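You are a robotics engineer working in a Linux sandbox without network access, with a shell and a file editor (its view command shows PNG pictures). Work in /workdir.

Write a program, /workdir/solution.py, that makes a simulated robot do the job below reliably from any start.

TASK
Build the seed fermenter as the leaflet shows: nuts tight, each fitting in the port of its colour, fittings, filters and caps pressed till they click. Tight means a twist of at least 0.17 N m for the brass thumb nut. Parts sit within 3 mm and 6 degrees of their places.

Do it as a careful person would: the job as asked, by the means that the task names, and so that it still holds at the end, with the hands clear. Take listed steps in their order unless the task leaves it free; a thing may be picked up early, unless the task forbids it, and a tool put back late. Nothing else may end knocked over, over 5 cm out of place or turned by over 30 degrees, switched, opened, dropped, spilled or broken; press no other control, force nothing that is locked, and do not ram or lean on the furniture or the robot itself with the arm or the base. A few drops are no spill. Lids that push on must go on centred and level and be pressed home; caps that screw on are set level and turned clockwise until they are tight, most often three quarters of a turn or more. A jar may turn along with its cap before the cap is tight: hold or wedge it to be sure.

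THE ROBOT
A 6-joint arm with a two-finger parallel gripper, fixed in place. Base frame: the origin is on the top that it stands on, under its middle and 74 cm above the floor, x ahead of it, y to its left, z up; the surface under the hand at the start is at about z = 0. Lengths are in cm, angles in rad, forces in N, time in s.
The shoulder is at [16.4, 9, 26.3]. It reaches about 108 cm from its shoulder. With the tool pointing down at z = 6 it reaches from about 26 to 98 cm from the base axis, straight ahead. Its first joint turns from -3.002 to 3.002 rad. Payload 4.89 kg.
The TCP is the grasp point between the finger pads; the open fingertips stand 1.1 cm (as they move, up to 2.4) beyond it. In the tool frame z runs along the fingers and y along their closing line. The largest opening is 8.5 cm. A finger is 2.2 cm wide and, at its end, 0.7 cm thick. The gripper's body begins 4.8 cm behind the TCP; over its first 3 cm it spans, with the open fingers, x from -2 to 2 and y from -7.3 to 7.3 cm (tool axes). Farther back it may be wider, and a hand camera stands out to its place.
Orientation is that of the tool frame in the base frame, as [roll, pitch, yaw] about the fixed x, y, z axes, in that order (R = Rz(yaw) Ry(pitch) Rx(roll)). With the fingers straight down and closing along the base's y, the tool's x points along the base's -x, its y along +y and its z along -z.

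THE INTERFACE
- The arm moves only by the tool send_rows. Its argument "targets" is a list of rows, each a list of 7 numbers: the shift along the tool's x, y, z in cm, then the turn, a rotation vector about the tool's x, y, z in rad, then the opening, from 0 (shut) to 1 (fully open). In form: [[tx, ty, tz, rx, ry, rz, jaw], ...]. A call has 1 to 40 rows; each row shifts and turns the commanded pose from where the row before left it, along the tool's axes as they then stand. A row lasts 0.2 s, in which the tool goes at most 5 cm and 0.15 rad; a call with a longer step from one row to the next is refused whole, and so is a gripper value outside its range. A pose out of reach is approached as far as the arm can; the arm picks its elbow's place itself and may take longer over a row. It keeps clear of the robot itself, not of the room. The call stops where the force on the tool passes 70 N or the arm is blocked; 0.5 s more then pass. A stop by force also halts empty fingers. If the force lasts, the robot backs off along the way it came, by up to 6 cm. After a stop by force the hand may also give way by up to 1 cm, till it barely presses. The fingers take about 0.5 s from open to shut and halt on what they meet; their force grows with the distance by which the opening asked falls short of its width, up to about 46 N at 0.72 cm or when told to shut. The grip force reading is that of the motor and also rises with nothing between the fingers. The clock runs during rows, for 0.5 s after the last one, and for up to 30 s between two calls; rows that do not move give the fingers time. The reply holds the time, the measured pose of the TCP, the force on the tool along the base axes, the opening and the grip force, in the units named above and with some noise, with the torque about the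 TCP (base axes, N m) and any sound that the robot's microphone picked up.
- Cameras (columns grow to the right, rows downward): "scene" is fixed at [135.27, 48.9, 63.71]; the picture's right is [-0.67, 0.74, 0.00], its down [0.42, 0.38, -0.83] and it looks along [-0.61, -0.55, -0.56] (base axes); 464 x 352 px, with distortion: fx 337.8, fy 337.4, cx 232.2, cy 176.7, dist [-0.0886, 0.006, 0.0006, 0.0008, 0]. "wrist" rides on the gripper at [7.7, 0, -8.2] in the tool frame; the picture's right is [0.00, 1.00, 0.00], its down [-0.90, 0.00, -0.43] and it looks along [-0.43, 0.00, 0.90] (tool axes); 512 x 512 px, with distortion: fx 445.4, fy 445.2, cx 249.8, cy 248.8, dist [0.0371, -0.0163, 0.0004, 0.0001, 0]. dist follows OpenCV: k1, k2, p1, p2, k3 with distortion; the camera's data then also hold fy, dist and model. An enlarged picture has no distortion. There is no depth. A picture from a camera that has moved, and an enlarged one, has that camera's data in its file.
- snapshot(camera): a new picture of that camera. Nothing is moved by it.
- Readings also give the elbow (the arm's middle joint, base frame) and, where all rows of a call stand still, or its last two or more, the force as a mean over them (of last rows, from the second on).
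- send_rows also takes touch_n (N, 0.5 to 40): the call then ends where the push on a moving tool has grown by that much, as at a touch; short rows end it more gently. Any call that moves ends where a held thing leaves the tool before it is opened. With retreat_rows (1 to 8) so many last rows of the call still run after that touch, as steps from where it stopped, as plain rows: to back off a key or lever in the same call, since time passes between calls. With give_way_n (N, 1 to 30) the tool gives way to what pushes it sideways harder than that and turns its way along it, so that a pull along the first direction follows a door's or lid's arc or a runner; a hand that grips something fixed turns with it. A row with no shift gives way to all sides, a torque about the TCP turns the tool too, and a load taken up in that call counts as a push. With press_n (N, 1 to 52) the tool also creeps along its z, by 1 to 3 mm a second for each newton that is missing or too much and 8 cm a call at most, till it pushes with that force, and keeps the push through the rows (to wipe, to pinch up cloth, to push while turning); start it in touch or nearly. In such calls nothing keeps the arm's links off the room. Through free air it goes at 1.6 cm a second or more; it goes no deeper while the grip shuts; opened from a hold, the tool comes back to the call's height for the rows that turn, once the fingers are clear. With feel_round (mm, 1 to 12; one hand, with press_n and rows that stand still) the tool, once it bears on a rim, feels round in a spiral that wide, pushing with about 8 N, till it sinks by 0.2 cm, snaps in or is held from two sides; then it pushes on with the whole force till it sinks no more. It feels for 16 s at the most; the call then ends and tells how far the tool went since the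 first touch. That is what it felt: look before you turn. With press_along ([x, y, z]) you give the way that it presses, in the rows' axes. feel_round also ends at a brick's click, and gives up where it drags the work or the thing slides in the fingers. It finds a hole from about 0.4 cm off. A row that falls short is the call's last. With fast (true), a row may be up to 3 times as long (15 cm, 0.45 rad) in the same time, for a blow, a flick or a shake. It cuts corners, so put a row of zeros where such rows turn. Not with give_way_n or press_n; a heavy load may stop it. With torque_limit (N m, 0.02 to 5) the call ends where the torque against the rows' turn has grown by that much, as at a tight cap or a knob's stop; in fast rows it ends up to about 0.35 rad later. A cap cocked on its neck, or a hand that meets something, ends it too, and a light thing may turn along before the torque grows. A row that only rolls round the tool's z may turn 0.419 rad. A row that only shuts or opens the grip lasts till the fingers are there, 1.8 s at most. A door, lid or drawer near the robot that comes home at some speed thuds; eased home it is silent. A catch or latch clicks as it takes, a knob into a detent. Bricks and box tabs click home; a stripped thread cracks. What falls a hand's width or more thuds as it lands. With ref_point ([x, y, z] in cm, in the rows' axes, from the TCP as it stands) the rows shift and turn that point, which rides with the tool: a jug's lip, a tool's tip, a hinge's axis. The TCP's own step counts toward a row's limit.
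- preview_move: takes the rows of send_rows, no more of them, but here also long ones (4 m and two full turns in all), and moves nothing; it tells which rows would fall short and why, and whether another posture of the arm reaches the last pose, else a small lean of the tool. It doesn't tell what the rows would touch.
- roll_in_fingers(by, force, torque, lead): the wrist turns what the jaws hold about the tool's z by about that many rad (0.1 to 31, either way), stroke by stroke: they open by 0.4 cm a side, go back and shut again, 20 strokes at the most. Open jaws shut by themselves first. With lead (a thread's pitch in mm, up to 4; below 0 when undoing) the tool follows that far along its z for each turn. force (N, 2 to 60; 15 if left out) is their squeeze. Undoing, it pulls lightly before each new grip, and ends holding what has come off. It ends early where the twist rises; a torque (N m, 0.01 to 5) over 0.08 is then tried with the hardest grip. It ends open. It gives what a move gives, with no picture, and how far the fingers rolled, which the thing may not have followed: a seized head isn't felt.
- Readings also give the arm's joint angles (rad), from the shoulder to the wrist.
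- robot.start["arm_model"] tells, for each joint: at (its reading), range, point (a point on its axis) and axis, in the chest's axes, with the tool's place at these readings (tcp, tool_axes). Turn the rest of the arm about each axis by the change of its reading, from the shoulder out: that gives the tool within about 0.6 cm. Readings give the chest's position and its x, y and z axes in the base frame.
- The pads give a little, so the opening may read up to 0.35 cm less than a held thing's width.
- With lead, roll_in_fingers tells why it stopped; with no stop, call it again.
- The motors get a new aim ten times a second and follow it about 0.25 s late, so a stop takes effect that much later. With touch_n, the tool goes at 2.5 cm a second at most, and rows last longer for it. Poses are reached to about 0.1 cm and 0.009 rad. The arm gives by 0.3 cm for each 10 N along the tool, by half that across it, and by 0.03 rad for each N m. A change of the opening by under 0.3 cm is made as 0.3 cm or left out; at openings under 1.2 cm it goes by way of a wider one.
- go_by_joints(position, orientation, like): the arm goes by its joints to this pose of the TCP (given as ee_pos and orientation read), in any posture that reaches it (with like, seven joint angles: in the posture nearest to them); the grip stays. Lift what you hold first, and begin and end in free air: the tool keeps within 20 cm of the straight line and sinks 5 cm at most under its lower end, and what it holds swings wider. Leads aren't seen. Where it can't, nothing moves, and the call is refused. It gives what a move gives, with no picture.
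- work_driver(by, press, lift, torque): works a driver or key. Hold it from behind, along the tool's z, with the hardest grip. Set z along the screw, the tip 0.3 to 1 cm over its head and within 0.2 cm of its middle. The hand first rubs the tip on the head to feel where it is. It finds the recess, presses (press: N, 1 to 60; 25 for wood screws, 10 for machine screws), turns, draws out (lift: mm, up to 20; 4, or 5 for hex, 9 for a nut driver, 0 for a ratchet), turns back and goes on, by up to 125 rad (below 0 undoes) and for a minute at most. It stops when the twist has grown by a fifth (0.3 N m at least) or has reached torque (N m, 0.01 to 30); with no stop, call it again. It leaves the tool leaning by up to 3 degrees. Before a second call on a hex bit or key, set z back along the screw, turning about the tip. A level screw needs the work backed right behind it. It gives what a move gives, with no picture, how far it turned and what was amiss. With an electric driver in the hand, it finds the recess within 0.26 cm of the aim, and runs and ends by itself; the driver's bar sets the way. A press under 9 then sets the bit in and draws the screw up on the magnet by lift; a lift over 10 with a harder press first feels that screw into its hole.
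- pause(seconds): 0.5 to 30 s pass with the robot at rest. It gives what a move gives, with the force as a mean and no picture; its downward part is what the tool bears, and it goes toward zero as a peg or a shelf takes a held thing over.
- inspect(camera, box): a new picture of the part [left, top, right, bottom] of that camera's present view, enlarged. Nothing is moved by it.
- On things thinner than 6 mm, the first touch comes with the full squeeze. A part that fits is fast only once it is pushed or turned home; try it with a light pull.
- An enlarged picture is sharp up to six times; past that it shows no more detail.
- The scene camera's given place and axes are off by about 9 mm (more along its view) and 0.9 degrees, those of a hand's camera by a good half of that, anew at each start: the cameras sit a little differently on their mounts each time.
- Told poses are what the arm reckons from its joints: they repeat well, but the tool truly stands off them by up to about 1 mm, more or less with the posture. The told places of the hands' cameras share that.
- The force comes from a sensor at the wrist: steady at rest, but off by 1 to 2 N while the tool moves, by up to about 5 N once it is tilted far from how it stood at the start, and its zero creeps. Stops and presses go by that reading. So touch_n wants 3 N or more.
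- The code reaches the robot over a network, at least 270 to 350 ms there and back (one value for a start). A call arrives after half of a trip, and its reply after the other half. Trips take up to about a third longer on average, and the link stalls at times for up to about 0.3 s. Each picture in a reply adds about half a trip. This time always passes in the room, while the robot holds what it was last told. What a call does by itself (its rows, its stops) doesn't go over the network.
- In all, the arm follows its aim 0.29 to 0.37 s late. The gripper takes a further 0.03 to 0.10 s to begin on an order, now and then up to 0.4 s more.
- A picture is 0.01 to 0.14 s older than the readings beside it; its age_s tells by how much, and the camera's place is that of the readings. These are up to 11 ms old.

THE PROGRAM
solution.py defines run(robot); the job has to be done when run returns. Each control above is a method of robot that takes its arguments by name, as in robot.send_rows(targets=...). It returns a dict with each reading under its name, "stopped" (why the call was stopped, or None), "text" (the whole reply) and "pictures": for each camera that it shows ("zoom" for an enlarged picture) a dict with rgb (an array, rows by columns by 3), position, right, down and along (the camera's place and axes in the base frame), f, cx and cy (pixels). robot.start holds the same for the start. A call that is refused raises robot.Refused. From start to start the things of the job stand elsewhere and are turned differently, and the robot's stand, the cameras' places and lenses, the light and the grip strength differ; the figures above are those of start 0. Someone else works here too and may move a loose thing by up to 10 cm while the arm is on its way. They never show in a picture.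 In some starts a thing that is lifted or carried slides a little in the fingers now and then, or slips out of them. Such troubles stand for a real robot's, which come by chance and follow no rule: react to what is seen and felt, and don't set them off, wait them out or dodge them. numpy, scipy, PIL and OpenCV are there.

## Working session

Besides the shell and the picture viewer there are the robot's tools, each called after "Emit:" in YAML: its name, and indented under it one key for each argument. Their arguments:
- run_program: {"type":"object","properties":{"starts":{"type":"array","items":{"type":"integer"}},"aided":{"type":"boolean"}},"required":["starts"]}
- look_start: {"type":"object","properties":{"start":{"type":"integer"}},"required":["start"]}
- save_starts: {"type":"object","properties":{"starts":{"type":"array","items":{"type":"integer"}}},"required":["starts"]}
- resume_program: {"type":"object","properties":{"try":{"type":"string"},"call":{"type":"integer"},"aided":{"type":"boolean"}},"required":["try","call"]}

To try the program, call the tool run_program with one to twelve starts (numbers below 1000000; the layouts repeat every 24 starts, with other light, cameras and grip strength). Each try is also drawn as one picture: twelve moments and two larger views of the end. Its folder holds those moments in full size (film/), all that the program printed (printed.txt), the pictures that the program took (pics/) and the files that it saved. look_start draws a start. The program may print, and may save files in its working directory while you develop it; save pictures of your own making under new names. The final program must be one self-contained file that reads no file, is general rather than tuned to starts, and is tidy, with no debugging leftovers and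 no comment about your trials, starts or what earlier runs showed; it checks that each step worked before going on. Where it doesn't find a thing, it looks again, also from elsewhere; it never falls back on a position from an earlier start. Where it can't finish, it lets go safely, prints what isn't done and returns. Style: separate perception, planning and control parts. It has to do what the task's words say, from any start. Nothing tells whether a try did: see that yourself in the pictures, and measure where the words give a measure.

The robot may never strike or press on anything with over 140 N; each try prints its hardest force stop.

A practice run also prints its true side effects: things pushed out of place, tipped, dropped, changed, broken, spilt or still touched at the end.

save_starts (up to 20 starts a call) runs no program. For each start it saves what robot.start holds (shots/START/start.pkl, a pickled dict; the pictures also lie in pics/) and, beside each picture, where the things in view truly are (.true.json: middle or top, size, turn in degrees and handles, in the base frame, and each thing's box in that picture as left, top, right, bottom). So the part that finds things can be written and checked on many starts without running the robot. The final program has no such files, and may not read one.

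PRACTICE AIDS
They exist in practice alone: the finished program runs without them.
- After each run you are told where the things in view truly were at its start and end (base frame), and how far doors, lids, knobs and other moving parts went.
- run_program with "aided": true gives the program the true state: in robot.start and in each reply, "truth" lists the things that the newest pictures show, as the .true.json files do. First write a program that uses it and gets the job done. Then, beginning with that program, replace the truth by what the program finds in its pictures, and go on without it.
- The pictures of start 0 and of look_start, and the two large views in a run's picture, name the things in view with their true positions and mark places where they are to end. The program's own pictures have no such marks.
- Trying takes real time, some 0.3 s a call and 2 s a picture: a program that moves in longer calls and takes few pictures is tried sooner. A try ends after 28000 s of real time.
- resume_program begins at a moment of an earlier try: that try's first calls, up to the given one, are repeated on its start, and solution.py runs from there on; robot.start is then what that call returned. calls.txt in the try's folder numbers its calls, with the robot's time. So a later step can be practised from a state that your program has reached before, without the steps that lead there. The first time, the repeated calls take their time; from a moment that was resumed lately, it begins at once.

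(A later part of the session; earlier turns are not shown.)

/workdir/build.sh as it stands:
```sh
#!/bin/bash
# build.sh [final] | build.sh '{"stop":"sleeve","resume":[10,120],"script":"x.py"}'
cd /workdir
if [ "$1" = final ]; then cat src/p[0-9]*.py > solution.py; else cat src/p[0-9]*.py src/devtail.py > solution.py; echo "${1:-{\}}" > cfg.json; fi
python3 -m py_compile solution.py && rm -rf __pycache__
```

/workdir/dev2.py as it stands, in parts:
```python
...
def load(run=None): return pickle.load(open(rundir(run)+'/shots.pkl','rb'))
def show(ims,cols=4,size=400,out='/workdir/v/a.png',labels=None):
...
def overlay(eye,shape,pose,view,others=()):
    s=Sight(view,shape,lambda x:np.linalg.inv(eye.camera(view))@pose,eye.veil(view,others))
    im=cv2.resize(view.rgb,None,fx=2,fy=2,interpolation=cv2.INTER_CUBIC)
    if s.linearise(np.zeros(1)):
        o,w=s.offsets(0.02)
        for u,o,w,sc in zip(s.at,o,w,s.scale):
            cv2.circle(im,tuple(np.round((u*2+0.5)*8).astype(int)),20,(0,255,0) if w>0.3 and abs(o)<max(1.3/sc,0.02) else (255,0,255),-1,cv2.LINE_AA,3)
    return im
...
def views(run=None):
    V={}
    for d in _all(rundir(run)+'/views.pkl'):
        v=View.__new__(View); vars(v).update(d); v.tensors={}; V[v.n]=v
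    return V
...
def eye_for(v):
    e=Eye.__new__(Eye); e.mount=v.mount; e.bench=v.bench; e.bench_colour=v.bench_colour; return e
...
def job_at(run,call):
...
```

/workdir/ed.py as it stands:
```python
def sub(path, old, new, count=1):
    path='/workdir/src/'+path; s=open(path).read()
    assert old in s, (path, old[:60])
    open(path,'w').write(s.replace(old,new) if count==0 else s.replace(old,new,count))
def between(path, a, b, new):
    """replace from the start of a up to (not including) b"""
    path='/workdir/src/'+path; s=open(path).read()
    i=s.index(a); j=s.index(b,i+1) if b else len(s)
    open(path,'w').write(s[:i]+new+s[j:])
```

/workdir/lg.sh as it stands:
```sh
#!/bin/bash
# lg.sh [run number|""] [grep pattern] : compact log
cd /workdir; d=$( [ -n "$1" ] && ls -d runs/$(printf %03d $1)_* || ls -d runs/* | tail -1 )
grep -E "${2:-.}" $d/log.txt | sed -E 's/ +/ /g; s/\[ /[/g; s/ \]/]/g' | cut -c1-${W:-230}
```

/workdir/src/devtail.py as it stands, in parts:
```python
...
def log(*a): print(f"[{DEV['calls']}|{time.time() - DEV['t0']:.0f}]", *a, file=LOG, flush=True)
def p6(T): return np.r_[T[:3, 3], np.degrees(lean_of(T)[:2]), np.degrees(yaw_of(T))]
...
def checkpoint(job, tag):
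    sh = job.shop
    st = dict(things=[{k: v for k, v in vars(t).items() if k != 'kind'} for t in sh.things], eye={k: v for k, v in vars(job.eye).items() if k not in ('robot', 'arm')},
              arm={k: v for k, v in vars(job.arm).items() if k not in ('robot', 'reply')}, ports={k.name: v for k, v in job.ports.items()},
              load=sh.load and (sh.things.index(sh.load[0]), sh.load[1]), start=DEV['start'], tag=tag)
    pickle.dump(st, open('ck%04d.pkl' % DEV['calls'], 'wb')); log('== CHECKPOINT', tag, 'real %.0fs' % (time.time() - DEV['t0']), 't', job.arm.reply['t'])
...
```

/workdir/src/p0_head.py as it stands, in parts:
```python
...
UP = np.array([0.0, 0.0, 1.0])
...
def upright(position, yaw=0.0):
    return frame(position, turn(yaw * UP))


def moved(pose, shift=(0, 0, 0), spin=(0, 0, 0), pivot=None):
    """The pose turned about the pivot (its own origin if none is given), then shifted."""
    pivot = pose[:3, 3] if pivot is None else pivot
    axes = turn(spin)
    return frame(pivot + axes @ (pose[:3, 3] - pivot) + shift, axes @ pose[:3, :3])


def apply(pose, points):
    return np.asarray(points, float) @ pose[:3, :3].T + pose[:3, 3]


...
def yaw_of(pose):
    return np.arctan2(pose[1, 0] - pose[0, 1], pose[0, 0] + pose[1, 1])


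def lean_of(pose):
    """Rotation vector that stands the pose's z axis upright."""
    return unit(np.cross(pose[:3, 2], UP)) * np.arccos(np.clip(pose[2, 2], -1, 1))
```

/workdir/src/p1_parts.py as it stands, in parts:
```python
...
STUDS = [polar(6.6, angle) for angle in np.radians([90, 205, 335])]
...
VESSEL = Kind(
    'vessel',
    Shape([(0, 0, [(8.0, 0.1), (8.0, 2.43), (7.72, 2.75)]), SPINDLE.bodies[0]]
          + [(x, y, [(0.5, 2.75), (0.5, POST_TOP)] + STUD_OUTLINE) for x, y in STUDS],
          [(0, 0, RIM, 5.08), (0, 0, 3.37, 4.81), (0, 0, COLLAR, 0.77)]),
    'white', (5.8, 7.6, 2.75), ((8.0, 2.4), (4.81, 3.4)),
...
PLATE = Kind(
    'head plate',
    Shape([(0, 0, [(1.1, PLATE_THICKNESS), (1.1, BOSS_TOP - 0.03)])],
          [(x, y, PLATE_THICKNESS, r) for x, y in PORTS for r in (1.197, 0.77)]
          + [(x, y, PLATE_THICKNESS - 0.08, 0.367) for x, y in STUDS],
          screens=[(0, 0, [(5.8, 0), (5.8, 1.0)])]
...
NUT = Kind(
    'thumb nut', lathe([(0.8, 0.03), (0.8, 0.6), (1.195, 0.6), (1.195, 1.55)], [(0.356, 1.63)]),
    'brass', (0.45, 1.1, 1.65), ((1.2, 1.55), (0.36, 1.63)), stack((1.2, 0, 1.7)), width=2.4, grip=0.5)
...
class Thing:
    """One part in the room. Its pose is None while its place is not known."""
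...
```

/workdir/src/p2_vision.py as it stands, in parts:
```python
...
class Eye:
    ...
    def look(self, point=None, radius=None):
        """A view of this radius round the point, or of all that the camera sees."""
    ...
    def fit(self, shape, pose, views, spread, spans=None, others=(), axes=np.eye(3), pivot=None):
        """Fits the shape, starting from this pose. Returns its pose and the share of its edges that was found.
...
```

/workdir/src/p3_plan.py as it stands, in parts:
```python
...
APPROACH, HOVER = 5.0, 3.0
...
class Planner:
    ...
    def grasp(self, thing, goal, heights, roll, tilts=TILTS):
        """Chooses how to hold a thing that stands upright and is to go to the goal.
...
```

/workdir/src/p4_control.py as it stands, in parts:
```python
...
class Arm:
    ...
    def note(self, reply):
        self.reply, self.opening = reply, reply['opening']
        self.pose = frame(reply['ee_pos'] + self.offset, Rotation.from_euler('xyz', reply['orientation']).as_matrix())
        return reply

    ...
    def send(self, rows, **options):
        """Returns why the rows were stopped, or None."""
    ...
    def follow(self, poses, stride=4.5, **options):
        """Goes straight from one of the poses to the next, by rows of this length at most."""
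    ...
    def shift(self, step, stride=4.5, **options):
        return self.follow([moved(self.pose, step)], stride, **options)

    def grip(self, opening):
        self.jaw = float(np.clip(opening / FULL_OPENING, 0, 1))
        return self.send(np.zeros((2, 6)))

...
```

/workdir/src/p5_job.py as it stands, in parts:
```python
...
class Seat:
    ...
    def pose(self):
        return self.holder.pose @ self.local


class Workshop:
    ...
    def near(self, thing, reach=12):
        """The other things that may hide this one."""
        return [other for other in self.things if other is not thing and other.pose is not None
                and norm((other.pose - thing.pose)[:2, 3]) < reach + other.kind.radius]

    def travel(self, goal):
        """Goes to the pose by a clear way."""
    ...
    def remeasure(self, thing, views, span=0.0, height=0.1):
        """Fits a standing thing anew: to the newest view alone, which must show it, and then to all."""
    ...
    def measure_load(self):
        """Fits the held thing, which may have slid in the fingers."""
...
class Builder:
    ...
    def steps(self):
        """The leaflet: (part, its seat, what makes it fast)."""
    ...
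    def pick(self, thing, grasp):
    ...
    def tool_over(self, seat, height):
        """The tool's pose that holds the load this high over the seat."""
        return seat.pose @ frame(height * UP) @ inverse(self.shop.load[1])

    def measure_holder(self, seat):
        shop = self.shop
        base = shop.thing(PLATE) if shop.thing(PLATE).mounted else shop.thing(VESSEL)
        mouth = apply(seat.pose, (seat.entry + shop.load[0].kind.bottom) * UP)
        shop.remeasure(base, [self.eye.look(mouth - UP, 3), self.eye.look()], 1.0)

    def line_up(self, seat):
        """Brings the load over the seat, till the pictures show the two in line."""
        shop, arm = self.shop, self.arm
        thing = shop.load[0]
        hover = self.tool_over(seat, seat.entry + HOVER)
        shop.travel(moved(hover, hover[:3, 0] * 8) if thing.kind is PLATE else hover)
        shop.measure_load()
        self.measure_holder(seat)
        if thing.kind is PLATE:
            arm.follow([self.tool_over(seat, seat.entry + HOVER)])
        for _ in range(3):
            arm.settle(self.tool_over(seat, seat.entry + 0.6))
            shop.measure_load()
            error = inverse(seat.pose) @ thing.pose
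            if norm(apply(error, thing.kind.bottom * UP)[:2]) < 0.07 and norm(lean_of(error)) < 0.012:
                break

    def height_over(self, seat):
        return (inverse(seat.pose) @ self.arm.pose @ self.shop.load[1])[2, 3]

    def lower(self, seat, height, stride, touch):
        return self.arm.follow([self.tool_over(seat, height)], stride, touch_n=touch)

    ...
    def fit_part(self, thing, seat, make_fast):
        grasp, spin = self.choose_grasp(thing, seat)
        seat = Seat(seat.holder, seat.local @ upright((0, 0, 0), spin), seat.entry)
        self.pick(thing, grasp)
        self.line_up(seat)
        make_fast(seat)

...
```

View /workdir/v/a.png

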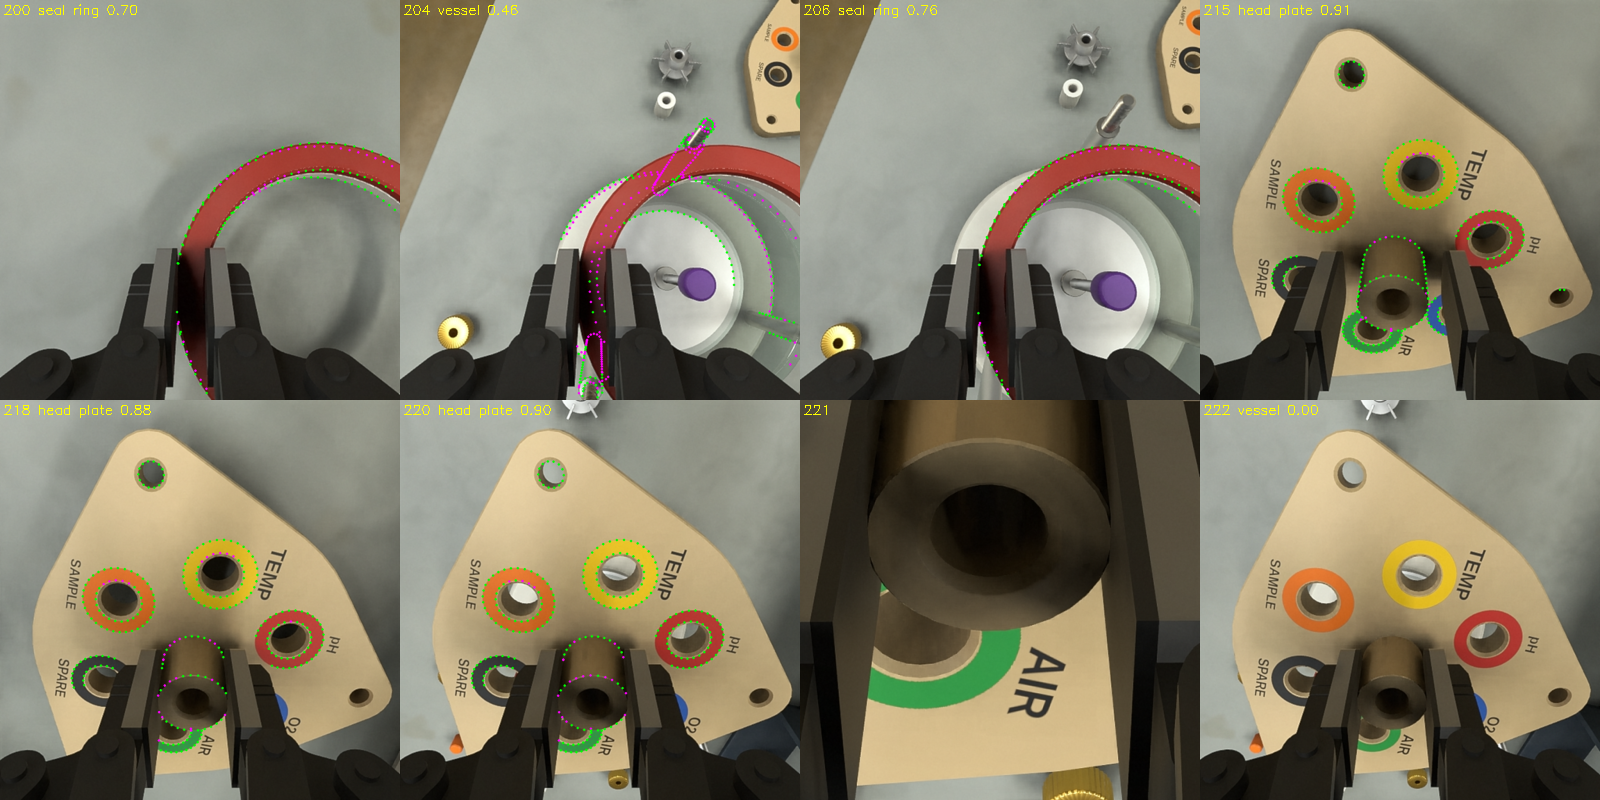

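```bash
cd /workdir && python3 - <<'E'
from ed import *
sub('p5_job.py','''        shop.travel(moved(hover, hover[:3, 0] * 8) if thing.kind is PLATE else hover)
        shop.measure_load()
        self.measure_holder(seat)
        if thing.kind is PLATE:
            arm.follow([self.tool_over(seat, seat.entry + HOVER)])
''','''        shop.travel(hover)
        shop.measure_load()
        if thing.kind is not PLATE:
            self.measure_holder(seat)
''')
E
cat > x1.py <<'E'
shop, arm, eye = job.shop, job.arm, job.eye
S = job.steps()
shop.remeasure(shop.thing(VESSEL), [eye.look()], 0.5)
job.fit_part(*S[5])
v = eye.look(); shop.remeasure(shop.thing(PLATE), [v], 0.3, 0.3)
checkpoint(job, 'nut')
thing, seat, _ = S[6]
g, spin = job.planner.grasp(thing, seat.pose, (0, 1.5, 4), 0.0, [0])
job.pick(thing, g)
job.line_up(seat)
checkpoint(job, 'nut lined up')
job.lower(seat, 0, 0.1, 4)
log('height', job.height_over(seat))
shop.measure_load()
log('height', job.height_over(seat))
checkpoint(job, 'nut touched')
for k in range(3):
    r = robot.roll_in_fingers(by=6.3, force=15, torque=0.22, lead=1.0); arm.note(r)
    log(r['text'])
    eye.look(thing.middle, 2.5)
E
./build.sh '{"script":"x1.py","resume":[16,209]}'
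```

```text
(no output)
```

Emit:
resume_program:
  try: "016_start0"
  call: 209

```text
start 0: the program ran to its end; ended at 461 s after 43 calls; force stops 0; side effects: none; picture: runs/017_start0/film.png
truly, at the start (base frame, cm): fermenter vessel middle [72.0, -1.3, 7.5], turned 172.0 degrees; steel turbine middle [92.5, 2.4, 1.2], turned 173.0 degrees; white spacer sleeve middle [85.9, 1.9, 1.0], turned -148.0 degrees; teal impeller middle [97.8, 8.9, 1.2], turned 157.0 degrees; red seal ring middle [110.8, -2.2, 0.6], turned -161.0 degrees; beige head plate middle [93.1, -10.7, 1.7], turned -179.0 degrees; purple spindle cap middle [97.9, 0.1, 0.7], turned -149.0 degrees; brass thumb nut middle [63.8, 12.2, 0.9], turned -179.0 degrees; brass thumb nut middle [50.7, -6.5, 0.9], turned -173.0 degrees; brass thumb nut middle [41.4, -2.5, 0.9], turned -144.0 degrees; red acidity probe middle [39.3, -18.7, 7.1], turned 169.0 degrees; blue oxygen probe middle [56.6, -22.0, 7.1], turned 169.0 degrees; yellow temperature sensor middle [43.6, -19.5, 7.0], turned 169.0 degrees; green air sparger middle [34.9, -17.9, 7.5], turned 169.0 degrees; orange sample pipe middle [52.2, -21.2, 7.0], turned 169.0 degrees; black blanking bung middle [60.9, -22.8, 9.8], turned 169.0 degrees
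truly, at the end (base frame, cm):
```

```bash
cd /workdir && W=400 ./lg.sh 17
```

```text
[210|25] fit vessel [210] q 0.44 d [0.029 -0.016 -0.018 0. 0. 0.005] at [72.093 -1.476 0.043 0. 0. 172.155]
[210|25] == CHECKPOINT head plate real 25s t 302.0
[210|26] grasp head plate yaw -164 tilt 0 spin 0 0.3s
[213|29] fit head plate [213] q 0.91 d [-0.036 0.035 0.011 0. 0. -0.017] at [93.169 -9.885 0.033 0. 0. -179.419]
[215|32] send_rows 7 [-0.08 -0.07 2.47] {'touch_n': 6} -> z 4.09 F [1.2, 0.3, 0.0] T [-0.03, 0.17, 0.01] o 3.4 g 0.1 
[216|32] fit head plate [216] q 0.91 d [0.03 -0.022 0.012 0. 0. -0.016] at [93.199 -9.907 0.044 0. 0. -179.435]
[216|32] fit head plate [213, 216] q 0.91 d [-0.016 0.007 -0.011 0. 0. -0.023] at [93.183 -9.9 0.033 0. 0. -179.458]
[219|36] fit head plate [219] q 0.88 d [0.004 0.047 0.009 0.05 -0.077 -0.212] at [93.187 -9.895 2.571 -0.063 0.083 -179.164]
[221|41] fit head plate [221] q 0.92 d [-0.003 0.004 -0.003 0.008 -0.005 -0.024] at [72.067 -1.347 17.94 -0.111 -0.151 171.942]
[223|43] fit head plate [223] q 0.93 d [-0.002 0.001 -0.002 0.001 0.028 0.003] at [72.192 -1.535 15.689 0.252 0.089 171.956]
[225|45] fit head plate [225] q 0.92 d [0.001 0. 0.001 0.001 0.001 0.005] at [72.101 -1.46 15.624 -0.259 0.14 172.368]
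[226|51] send_rows 22 [0.01 0. 3.18] {'touch_n': 4} -> z 16.90 F [0.8, 0.7, -1.8] T [-0.11, 0.13, 0.02] o 2.2 g 45.9 stopped in row 22: the force on the tool changed by as much as was ask 
[229|54] fit head plate [229] q 0.90 d [-0.001 0.053 0.105 0. 0. -0.128] at [72.093 -1.423 12.849 0. 0. 172.027]
[229|54] == CHECKPOINT nut real 54s t 334.6
[232|59] fit thumb nut [232] q 0.62 d [0.054 -0.03 -0.032 0. 0. 0.] at [63.962 12.124 0.001 0. 0. 0.]
[234|61] send_rows 5 [0.07 0.01 1.83] {'touch_n': 6} -> z 2.93 F [1.1, 0.4, -0.2] T [-0.07, 0.18, 0.02] o 3.64 g 0.1 
[235|61] fit thumb nut [235] q 0.70 d [-0.005 0.003 0.038 0. 0. 0.] at [63.957 12.127 0.038 0. 0. 0.]
[235|61] fit thumb nut [232, 235] q 0.64 d [-0.012 -0.002 0.012 0. 0. 0.] at [63.945 12.125 0.05 0. 0. 0.]
[238|65] fit thumb nut [238] q 0.73 d [0.024 0.031 -0.055 0.002 0.449 0.002] at [63.945 12.163 2.489 0.008 -0.42 -0.009]
[240|72] fit thumb nut [240] q 0.76 d [-0.012 -0.008 -0.015 -0.007 -0.045 0.] at [71.186 -7.967 18.19 -0.027 0.273 172.04]
[242|74] fit head plate [242] q 0.85 d [0.009 0.015 -0.013 0. 0. -0.023] at [72.102 -1.408 12.835 0. 0. 172.004]
[242|74] fit head plate [241, 242] q 0.87 d [0.008 -0.014 0.019 0. 0. -0.029] at [72.109 -1.423 12.855 0. 0. 171.975]
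[244|76] fit thumb nut [244] q 0.74 d [-0.004 -0. -0.003 0.007 0.025 -0.] at [71.171 -7.995 15.723 0.308 -0.066 172.056]
[244|76] == CHECKPOINT nut lined up real 76s t 362.0
[245|81] send_rows 17 [0.02 -0.03 1.67] {'touch_n': 4} -> z 17.81 F [0.1, 0.3, 0.4] T [-0.03, 0.07, 0.02] o 2.4 g 45.6 stopped in row 12: the force on the tool changed by as much as was ask 
[245|81] height 0.789709351183915
[246|82] fit thumb nut [246] q 0.76 d [-0. -0. -0.001 0.009 0.05 -0.] at [71.147 -7.976 14.852 -0.206 -0.194 172.043]
[246|82] height 0.7969900894032294
[246|82] == CHECKPOINT nut touched real 82s t 365.7
[247|141] roll_in_fingers 1 [0 0 0] {'by': 6.3, 'force': 15, 'torque': 0.22, 'lead': 1.0} -> z 17.67 F [0.89, 0.39, -0.27] T [-0.07, 0.1, 0.0] o 3.64 g 0.0 ['fingers rolled: 6.301', 'strokes: 4']
[247|141] t: 402.4
ee_pos: [71.21, -7.93, 17.67]
orientation: [-3.137, -0.011, 2.986]
force: [0.6, 0.6, -0.4]
mean force: [0.89, 0.39, -0.27]
ft_torque: [-0.07, 0.1, 0.0]
opening: 3.64
grip_force: 0.0
joint angles: [-0.325, 0.529, 0.0, 1.607, 2.128, 1.578, -0.169]
elbow: [26.6, -6.19, 63.0]
chest position: [0.0, 0.0, 26.3]
chest axes: [[1.0, 0.0, 0.0], [0.0, 1.0, 0.0], [0.0, 0.0, 1.0]]
fingers rolled: 6.301
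strokes: 4
[249|190] roll_in_fingers 1 [0 0 0] {'by': 6.3, 'force': 15, 'torque': 0.22, 'lead': 1.0} -> z 17.55 F [0.54, 0.41, -0.59] T [-0.07, 0.11, 0.0] o 3.52 g 0.1 ['fingers rolled: 6.301', 'strokes: 4']
[249|190] t: 431.6
ee_pos: [71.17, -7.89, 17.55]
orientation: [-3.13, -0.013, 2.972]
force: [0.7, 0.4, -0.6]
mean force: [0.54, 0.41, -0.59]
ft_torque: [-0.07, 0.11, 0.0]
opening: 3.52
grip_force: 0.1
joint angles: [-0.321, 0.531, 0.0, 1.607, 2.129, 1.585, -0.152]
elbow: [26.7, -6.11, 62.9]
chest position: [0.0, 0.0, 26.3]
chest axes: [[1.0, 0.0, 0.0], [0.0, 1.0, 0.0], [0.0, 0.0, 1.0]]
fingers rolled: 6.301
strokes: 4
[251|236] roll_in_fingers 1 [0 0 0] {'by': 6.3, 'force': 15, 'torque': 0.22, 'lead': 1.0} -> z 17.50 F [0.95, 0.38, -0.77] T [-0.09, 0.13, 0.0] o 3.52 g 0.0 ['fingers rolled: 6.301', 'strokes: 4']
[251|236] t: 460.5
ee_pos: [71.19, -7.9, 17.5]
orientation: [-3.117, -0.005, 2.951]
force: [0.8, 0.6, -0.7]
mean force: [0.95, 0.38, -0.77]
ft_torque: [-0.09, 0.13, 0.0]
opening: 3.52
grip_force: 0.0
joint angles: [-0.316, 0.531, 0.0, 1.613, 2.142, 1.597, -0.126]
elbow: [26.72, -6.01, 62.9]
chest position: [0.0, 0.0, 26.3]
chest axes: [[1.0, 0.0, 0.0], [0.0, 1.0, 0.0], [0.0, 0.0, 1.0]]
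fingers rolled: 6.301
strokes: 4
[252|236] END real 236s
```

```bash
cd /workdir && cat runs/017_start0/printed.txt | tail -5; python3 -c "
from dev2 import *
V=views(17)
for n in (246,248,250,252):
    v=V[n]; e=eye_for(v)
    P,q=e.fit(NUT.shape,upright((71.15,-7.98,14.7)),[v],(0.03,0.03,1,0,0,0),(0,0,0.6,0,0,0))
    print(n,P[:3,3],q,v.tool[:3,3])
show([V[n] for n in (229,241,242,244,246,248,250,252)],4,400)"
```

```text
246 [71.153 -7.98  14.854] 0.7744863880117973 [71.251 -7.971 17.772]
248 [71.165 -8.008 14.654] 0.5461957840973263 [71.257 -8.034 17.63 ]
250 [71.167 -7.998 14.549] 0.5292913053817552 [71.233 -8.004 17.507]
252 [71.169 -7.989 14.429] 0.5833598284246225 [71.249 -7.967 17.434]
```

View /workdir/v/a.png

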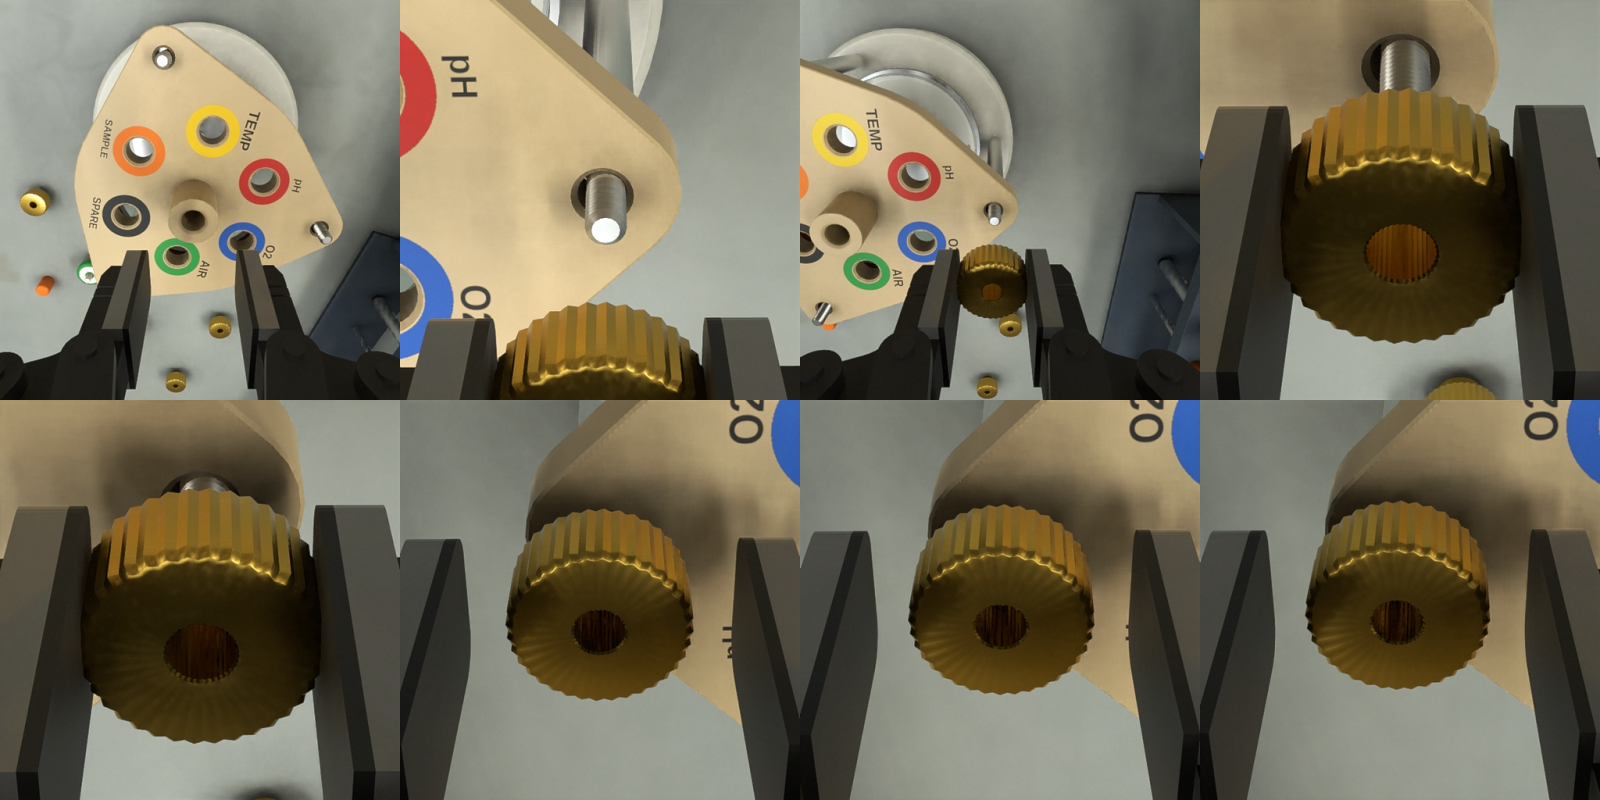

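```bash
cd /workdir && python3 -c "
from dev2 import *
j=job_at(17,246); print(j.robot.start['arm_model']['range'], j.robot.start['text'])"
cat > x1.py <<'E'
shop, arm, eye = job.shop, job.arm, job.eye
thing = shop.load[0]; shop.load = None
def nut():
    v = eye.look(thing.middle, 2.5)
    thing.pose, q = eye.fit(NUT.shape, upright(thing.pose[:3, 3]), [v], (0.05, 0.05, 1, 0, 0, 0), (0, 0, 0.4, 0, 0, 0))
    log('tool', p6(v.tool))
def roll(to, **o):
    by = to - arm.reply['joint angles'][6]
    n = int(abs(by) / 0.41) + 1
    return arm.send([[0, 0, 0, 0, 0, by / n]] * n, **o)
for k in range(10):
    arm.grip(3.3)
    roll(-2.95)
    nut()
    if k % 2: arm.shift(-0.2 * UP)
    arm.grip(2.2)
    s = roll(2.95, torque_limit=0.1)
    log('joint', arm.reply['joint angles'][6], arm.reply['t'])
    if s: break
checkpoint(job, 'run down')
arm.grip(3.3); nut()
r = robot.roll_in_fingers(by=6.3, force=15, torque=0.25, lead=1.0); arm.note(r)
nut()
arm.shift(5 * UP)
v = eye.look(); shop.remeasure(shop.thing(PLATE), [v], 0.3, 0.3)
E
./build.sh '{"script":"x1.py","resume":[17,246],"all":1}'
```

```text
[[-2.96706, 2.96706], [-1.65806, 1.95477], [0.0, 0.0], [0.03491, 2.86234], [-1.15192, 4.76475], [-2.96706, 2.96706], [-3.05433, 3.05433]] t: 0.0
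ee_pos: [46.38, -26.27, 29.39]
orientation: [-3.14, 0.0, 3.141]
force: [0.0, 0.0, 0.0]
ft_torque: [0.0, 0.0, 0.0]
opening: 8.52
grip_force: 0.1
joint angles: [-0.859, 0.003, 0.0, 1.967, 1.97, 1.571, -0.859]
elbow: [6.6, 0.41, 68.79]
chest position: [0.0, 0.0, 26.3]
chest axes: [[1.0, 0.0, 0.0], [0.0, 1.0, 0.0], [0.0, 0.0, 1.0]]
```

Emit:
resume_program:
  try: "017_start0"
  call: 246

```text
start 0: the program ran to its end; ended at 484 s after 50 calls; force stops 0; side effects: none; picture: runs/018_start0/film.png
truly, at the start (base frame, cm): fermenter vessel middle [72.0, -1.3, 7.5], turned 172.0 degrees; steel turbine middle [92.5, 2.4, 1.2], turned 173.0 degrees; white spacer sleeve middle [85.9, 1.9, 1.0], turned -148.0 degrees; teal impeller middle [97.8, 8.9, 1.2], turned 157.0 degrees; red seal ring middle [110.8, -2.2, 0.6], turned -161.0 degrees; beige head plate middle [93.1, -10.7, 1.7], turned -179.0 degrees; purple spindle cap middle [97.9, 0.1, 0.7], turned -149.0 degrees; brass thumb nut middle [63.8, 12.2, 0.9], turned -179.0 degrees; brass thumb nut middle [50.7, -6.5, 0.9], turned -173.0 degrees; brass thumb nut middle [41.4, -2.5, 0.9], turned -144.0 degrees; red acidity probe middle [39.3, -18.7, 7.1], turned 169.0 degrees; blue oxygen probe middle [56.6, -22.0, 7.1], turned 169.0 degrees; yellow temperature sensor middle [43.6, -19.5, 7.0], turned 169.0 degrees; green air sparger middle [34.9, -17.9, 7.5], turned 169.0 degrees; orange sample pipe middle [52.2, -21.2, 7.0], turned 169.0 degrees; black blanking bung middle [60.9, -22.8, 9.8], turned 169.0 degrees
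truly, at the end (base frame, cm):
```

```bash
cd /workdir && W=260 ./lg.sh 18 | grep -v "send_rows 2 "
```

```text
[248|65] send_rows 15 [0. 0. 0.] {} -> z 17.78 F [1.1, 0.6, 0.5] T [-0.09, 0.17, 0.0] o 3.28 g 0.0 
[249|66] fit thumb nut [249] q 0.72 d [-0.008 -0.007 -0.211 0. 0. 0.] at [71.139 -7.983 14.641 0. 0. 0.]
[249|66] tool [71.307 -8.01 17.752 -53.829 171.167 -115.177]
[251|82] send_rows 15 [0. 0. 0.] {'torque_limit': 0.1} -> z 17.72 F [1.1, -0.6, 0.5] T [-0.01, 0.11, 0.02] o 2.4 g 17.1 
[251|82] joint 2.944 377.6
[253|87] send_rows 15 [0. 0. 0.] {} -> z 17.79 F [1.0, 0.3, 0.0] T [-0.04, 0.16, 0.0] o 3.32 g 0.1 
[254|88] fit thumb nut [254] q 0.72 d [-0.001 0.003 -0.089 0. 0. 0.] at [71.138 -7.98 14.551 0. 0. 0.]
[254|88] tool [71.306 -7.953 17.774 103.698 146.908 139.368]
[255|88] send_rows 1 [0. 0. 0.2] {} -> z 17.59 F [0.5, 0.3, -0.1] T [-0.03, 0.1, 0.01] o 3.32 g 0.0 
[257|104] send_rows 15 [0. 0. 0.] {'torque_limit': 0.1} -> z 17.52 F [1.2, -0.5, -0.1] T [-0.02, 0.12, 0.04] o 2.4 g 16.6 
[257|104] joint 2.943 390.8
[259|109] send_rows 15 [0. 0. 0.] {} -> z 17.59 F [0.8, 0.4, -0.2] T [-0.07, 0.13, 0.0] o 3.32 g 0.1 
[260|109] fit thumb nut [260] q 0.69 d [-0.022 -0.026 -0.088 0. 0. 0.] at [71.116 -8.006 14.463 0. 0. 0.]
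[260|109] tool [71.278 -7.99 17.537 -46.378 173.523 -120.511]
[262|128] send_rows 15 [0. 0. 0.] {'torque_limit': 0.1} -> z 17.52 F [0.9, -0.9, -0.5] T [-0.08, 0.12, 0.02] o 2.32 g 16.7 
[262|128] joint 2.95 402.4
[264|132] send_rows 15 [0. 0. 0.] {} -> z 17.63 F [0.5, 0.3, 0.3] T [-0.05, 0.09, -0.01] o 3.28 g 0.1 
[265|133] fit thumb nut [265] q 0.67 d [-0.001 0.001 -0.092 0. 0. 0.] at [71.114 -8.005 14.37 0. 0. 0.]
[265|133] tool [71.326 -7.976 17.571 -75.682 162.742 -100.378]
[266|134] send_rows 1 [0. 0. 0.2] {} -> z 17.40 F [0.8, 0.1, 0.2] T [-0.01, 0.13, 0.01] o 3.28 g 0.0 
[268|155] send_rows 15 [0. 0. 0.] {'torque_limit': 0.1} -> z 17.33 F [-1.6, -2.8, 0.3] T [0.0, 0.12, 0.04] o 2.32 g 17.4 
[268|155] joint 2.943 416.2
[270|160] send_rows 15 [0. 0. 0.] {} -> z 17.37 F [1.0, 0.4, -0.5] T [-0.06, 0.16, 0.01] o 3.28 g 0.0 
[271|161] fit thumb nut [271] q 0.74 d [0.016 0.019 -0.129 0. 0. 0.] at [71.13 -7.986 14.241 0. 0. 0.]
[271|161] tool [71.296 -7.982 17.348 60.417 169.256 170.022]
[273|183] send_rows 15 [0. 0. 0.] {'torque_limit': 0.1} -> z 17.31 F [-1.0, -2.1, -0.1] T [0.01, 0.24, 0.03] o 2.32 g 17.0 
[273|183] joint 2.957 428.5
[275|189] send_rows 15 [0. 0. 0.] {} -> z 17.44 F [0.9, 0.0, 0.2] T [-0.01, 0.14, 0.0] o 3.28 g 0.0 
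[276|189] fit thumb nut [276] q 0.70 d [-0.011 -0.013 -0.052 0. 0. 0.] at [71.12 -7.999 14.19 0. 0. 0.]
[276|189] tool [71.237 -7.975 17.395 -89.108 155.816 -90.942]
[277|190] send_rows 1 [0. 0. 0.2] {} -> z 17.19 F [0.8, -0.2, 0.6] T [0.02, 0.13, 0.0] o 3.28 g 0.1 
[279|211] send_rows 15 [0. 0. 0.] {'torque_limit': 0.1} -> z 17.10 F [-1.3, -2.4, -0.1] T [-0.09, 0.14, 0.02] o 2.36 g 16.0 
[279|211] joint 2.946 442.0
[281|216] send_rows 15 [0. 0. 0.] {} -> z 17.22 F [0.6, 0.5, -0.4] T [-0.09, 0.11, 0.0] o 3.28 g 0.0 
[282|217] fit thumb nut [282] q 0.73 d [-0.009 -0.003 -0.093 0. 0. 0.] at [71.111 -8.002 14.097 0. 0. 0.]
[282|217] tool [71.277 -7.962 17.149 -2.979 179.637 -148.325]
[284|239] send_rows 15 [0. 0. 0.] {'torque_limit': 0.1} -> z 17.09 F [-2.2, -1.9, -0.1] T [-0.14, 0.12, 0.06] o 2.4 g 17.3 
[284|239] joint 2.946 455.9
[286|244] send_rows 15 [0. 0. 0.] {} -> z 17.22 F [0.8, 0.5, 0.1] T [-0.08, 0.13, 0.0] o 3.32 g 0.2 
[287|244] fit thumb nut [287] q 0.72 d [-0.002 0. -0.09 0. 0. 0.] at [71.108 -8.002 14.007 0. 0. 0.]
[287|244] tool [71.311 -7.968 17.191 -64.26 167.498 -108.469]
[288|245] send_rows 1 [0. 0. 0.2] {} -> z 17.00 F [0.8, 0.3, -0.3] T [-0.04, 0.12, 0.01] o 3.32 g 0.1 
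[290|251] send_rows 15 [0. 0. 0.] {'torque_limit': 0.1} -> z 17.01 F [0.1, 1.1, 0.3] T [-0.08, 0.13, -0.06] o 2.36 g 16.4 stopped in row 3: the torque grew by the amount asked; the commanded p 
[290|251] joint -2.286 466.6
[290|251] == CHECKPOINT run down real 251s t 466.6
[292|254] fit thumb nut [292] q 0.67 d [0.026 0.023 -0.018 0. 0. 0.] at [71.134 -7.979 13.989 0. 0. 0.]
[292|254] tool [71.206 -8.067 16.952 -64.123 167.668 -70.772]
[293|273] roll_in_fingers 1 [0 0 0] {'by': 6.3, 'force': 15, 'torque': 0.25, 'lead': 1.0} -> z 17.01 F [0.86, -0.03, -0.48] T [-0.01, 0.14, 0.0] o 3.52 g 0.1 the twist at the wrist rose to the torque asked for ['fingers rolled: 0.14', 'strokes: 2']
[294|274] fit thumb nut [294] q 0.70 d [0.032 0.008 0.01 0. 0. 0.] at [71.166 -7.971 13.998 0. 0. 0.]
[294|274] tool [71.202 -8.087 16.964 34.752 176.208 -116.209]
[296|276] fit head plate [296] q 0.73 d [0.003 -0.102 0.123 0. 0. 0.538] at [72.113 -1.524 12.978 0. 0. 172.513]
[296|276] END real 276s
```

```bash
cd /workdir && python3 -c "
from dev2 import *
def p6(T): return np.r_[T[:3, 3], np.degrees(lean_of(T)[:2]), np.degrees(yaw_of(T))]
ims=[]
for run,n in ((17,229),(17,242),(18,296)):
    v=views(run)[n]; e=eye_for(v)
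    P,q=e.fit(PLATE.shape,upright((72.11,-1.45,12.85),np.radians(172.2)),[v],(1,1,1,0.05,0.05,0.05),(0.3,0.3,0,0,0,0.03))
    P2,q2=e.fit(VESSEL.shape,upright((72.07,-1.46,0.06),np.radians(172.2)),[v],(1,1,0.01,0,0,0.05),(0.3,0.3,0,0,0,0.03),[Thing(PLATE,P)])
    print(n,p6(P),q,[apply(P,(*s,1.2))[2].round(2) for s in STUDS],p6(P2),q2)
    ims.append(overlay(e,PLATE.shape,P,v))
show(ims,3,530)"
```

```text
229 [ 72.099  -1.42   12.855  -0.133   0.132 171.999] 0.8718959412813071 [np.float64(14.04), np.float64(14.07), np.float64(14.05)] [ 72.084  -1.48    0.06    0.      0.    171.945] 0.7113752054745842
242 [ 72.101  -1.406  12.831  -0.043   0.045 171.984] 0.8465553386517392 [np.float64(14.03), np.float64(14.04), np.float64(14.03)] [ 72.093  -1.471   0.06    0.      0.    172.162] 0.731049873258737
296 [ 72.121  -1.465  13.093  -2.754   0.187 172.476] 0.8360499239084773 [np.float64(13.97), np.float64(14.41), np.float64(14.44)] [ 72.08   -1.494   0.06    0.      0.    171.839] 0.661082885126982
```

View /workdir/v/a.png

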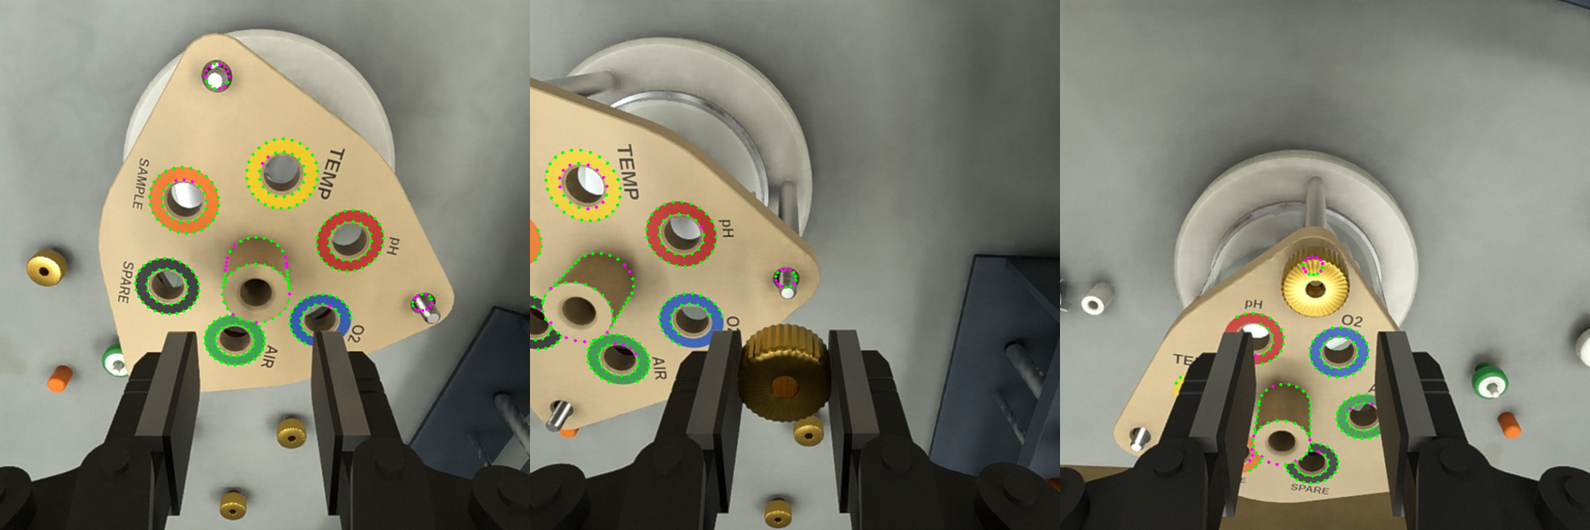

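```bash
cd /workdir && cat > x1.py <<'E'
shop, arm, eye = job.shop, job.arm, job.eye
S = job.steps()
for st in S[9:]:
    job.fit_part(*st)
    v = eye.look(st[0].middle, 4)
    k = st[0].kind
    eye.fit(k.shape, st[0].pose, [v], (0.03, 0.03, 1, 0, 0, 0), (0, 0, 0.6, 0, 0, 0), shop.near(st[0]))
checkpoint(job, 'end')
E
./build.sh '{"script":"x1.py","resume":[17,229]}'
```

```text
(no output)
```

Emit:
resume_program:
  try: "017_start0"
  call: 229

```text
start 0: the program ran to its end; ended at 846 s after 321 calls; force stops 0; side effects: none; picture: runs/019_start0/film.png
truly, at the start (base frame, cm): fermenter vessel middle [72.0, -1.3, 7.5], turned 172.0 degrees; steel turbine middle [92.5, 2.4, 1.2], turned 173.0 degrees; white spacer sleeve middle [85.9, 1.9, 1.0], turned -148.0 degrees; teal impeller middle [97.8, 8.9, 1.2], turned 157.0 degrees; red seal ring middle [110.8, -2.2, 0.6], turned -161.0 degrees; beige head plate middle [93.1, -10.7, 1.7], turned -179.0 degrees; purple spindle cap middle [97.9, 0.1, 0.7], turned -149.0 degrees; brass thumb nut middle [63.8, 12.2, 0.9], turned -179.0 degrees; brass thumb nut middle [50.7, -6.5, 0.9], turned -173.0 degrees; brass thumb nut middle [41.4, -2.5, 0.9], turned -144.0 degrees; red acidity probe middle [39.3, -18.7, 7.1], turned 169.0 degrees; blue oxygen probe middle [56.6, -22.0, 7.1], turned 169.0 degrees; yellow temperature sensor middle [43.6, -19.5, 7.0], turned 169.0 degrees; green air sparger middle [34.9, -17.9, 7.5], turned 169.0 degrees; orange sample pipe middle [52.2, -21.2, 7.0], turned 169.0 degrees; black blanking bung middle [60.9, -22.8, 9.8], turned 169.0 degrees
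truly, at the end (base frame, cm):
```

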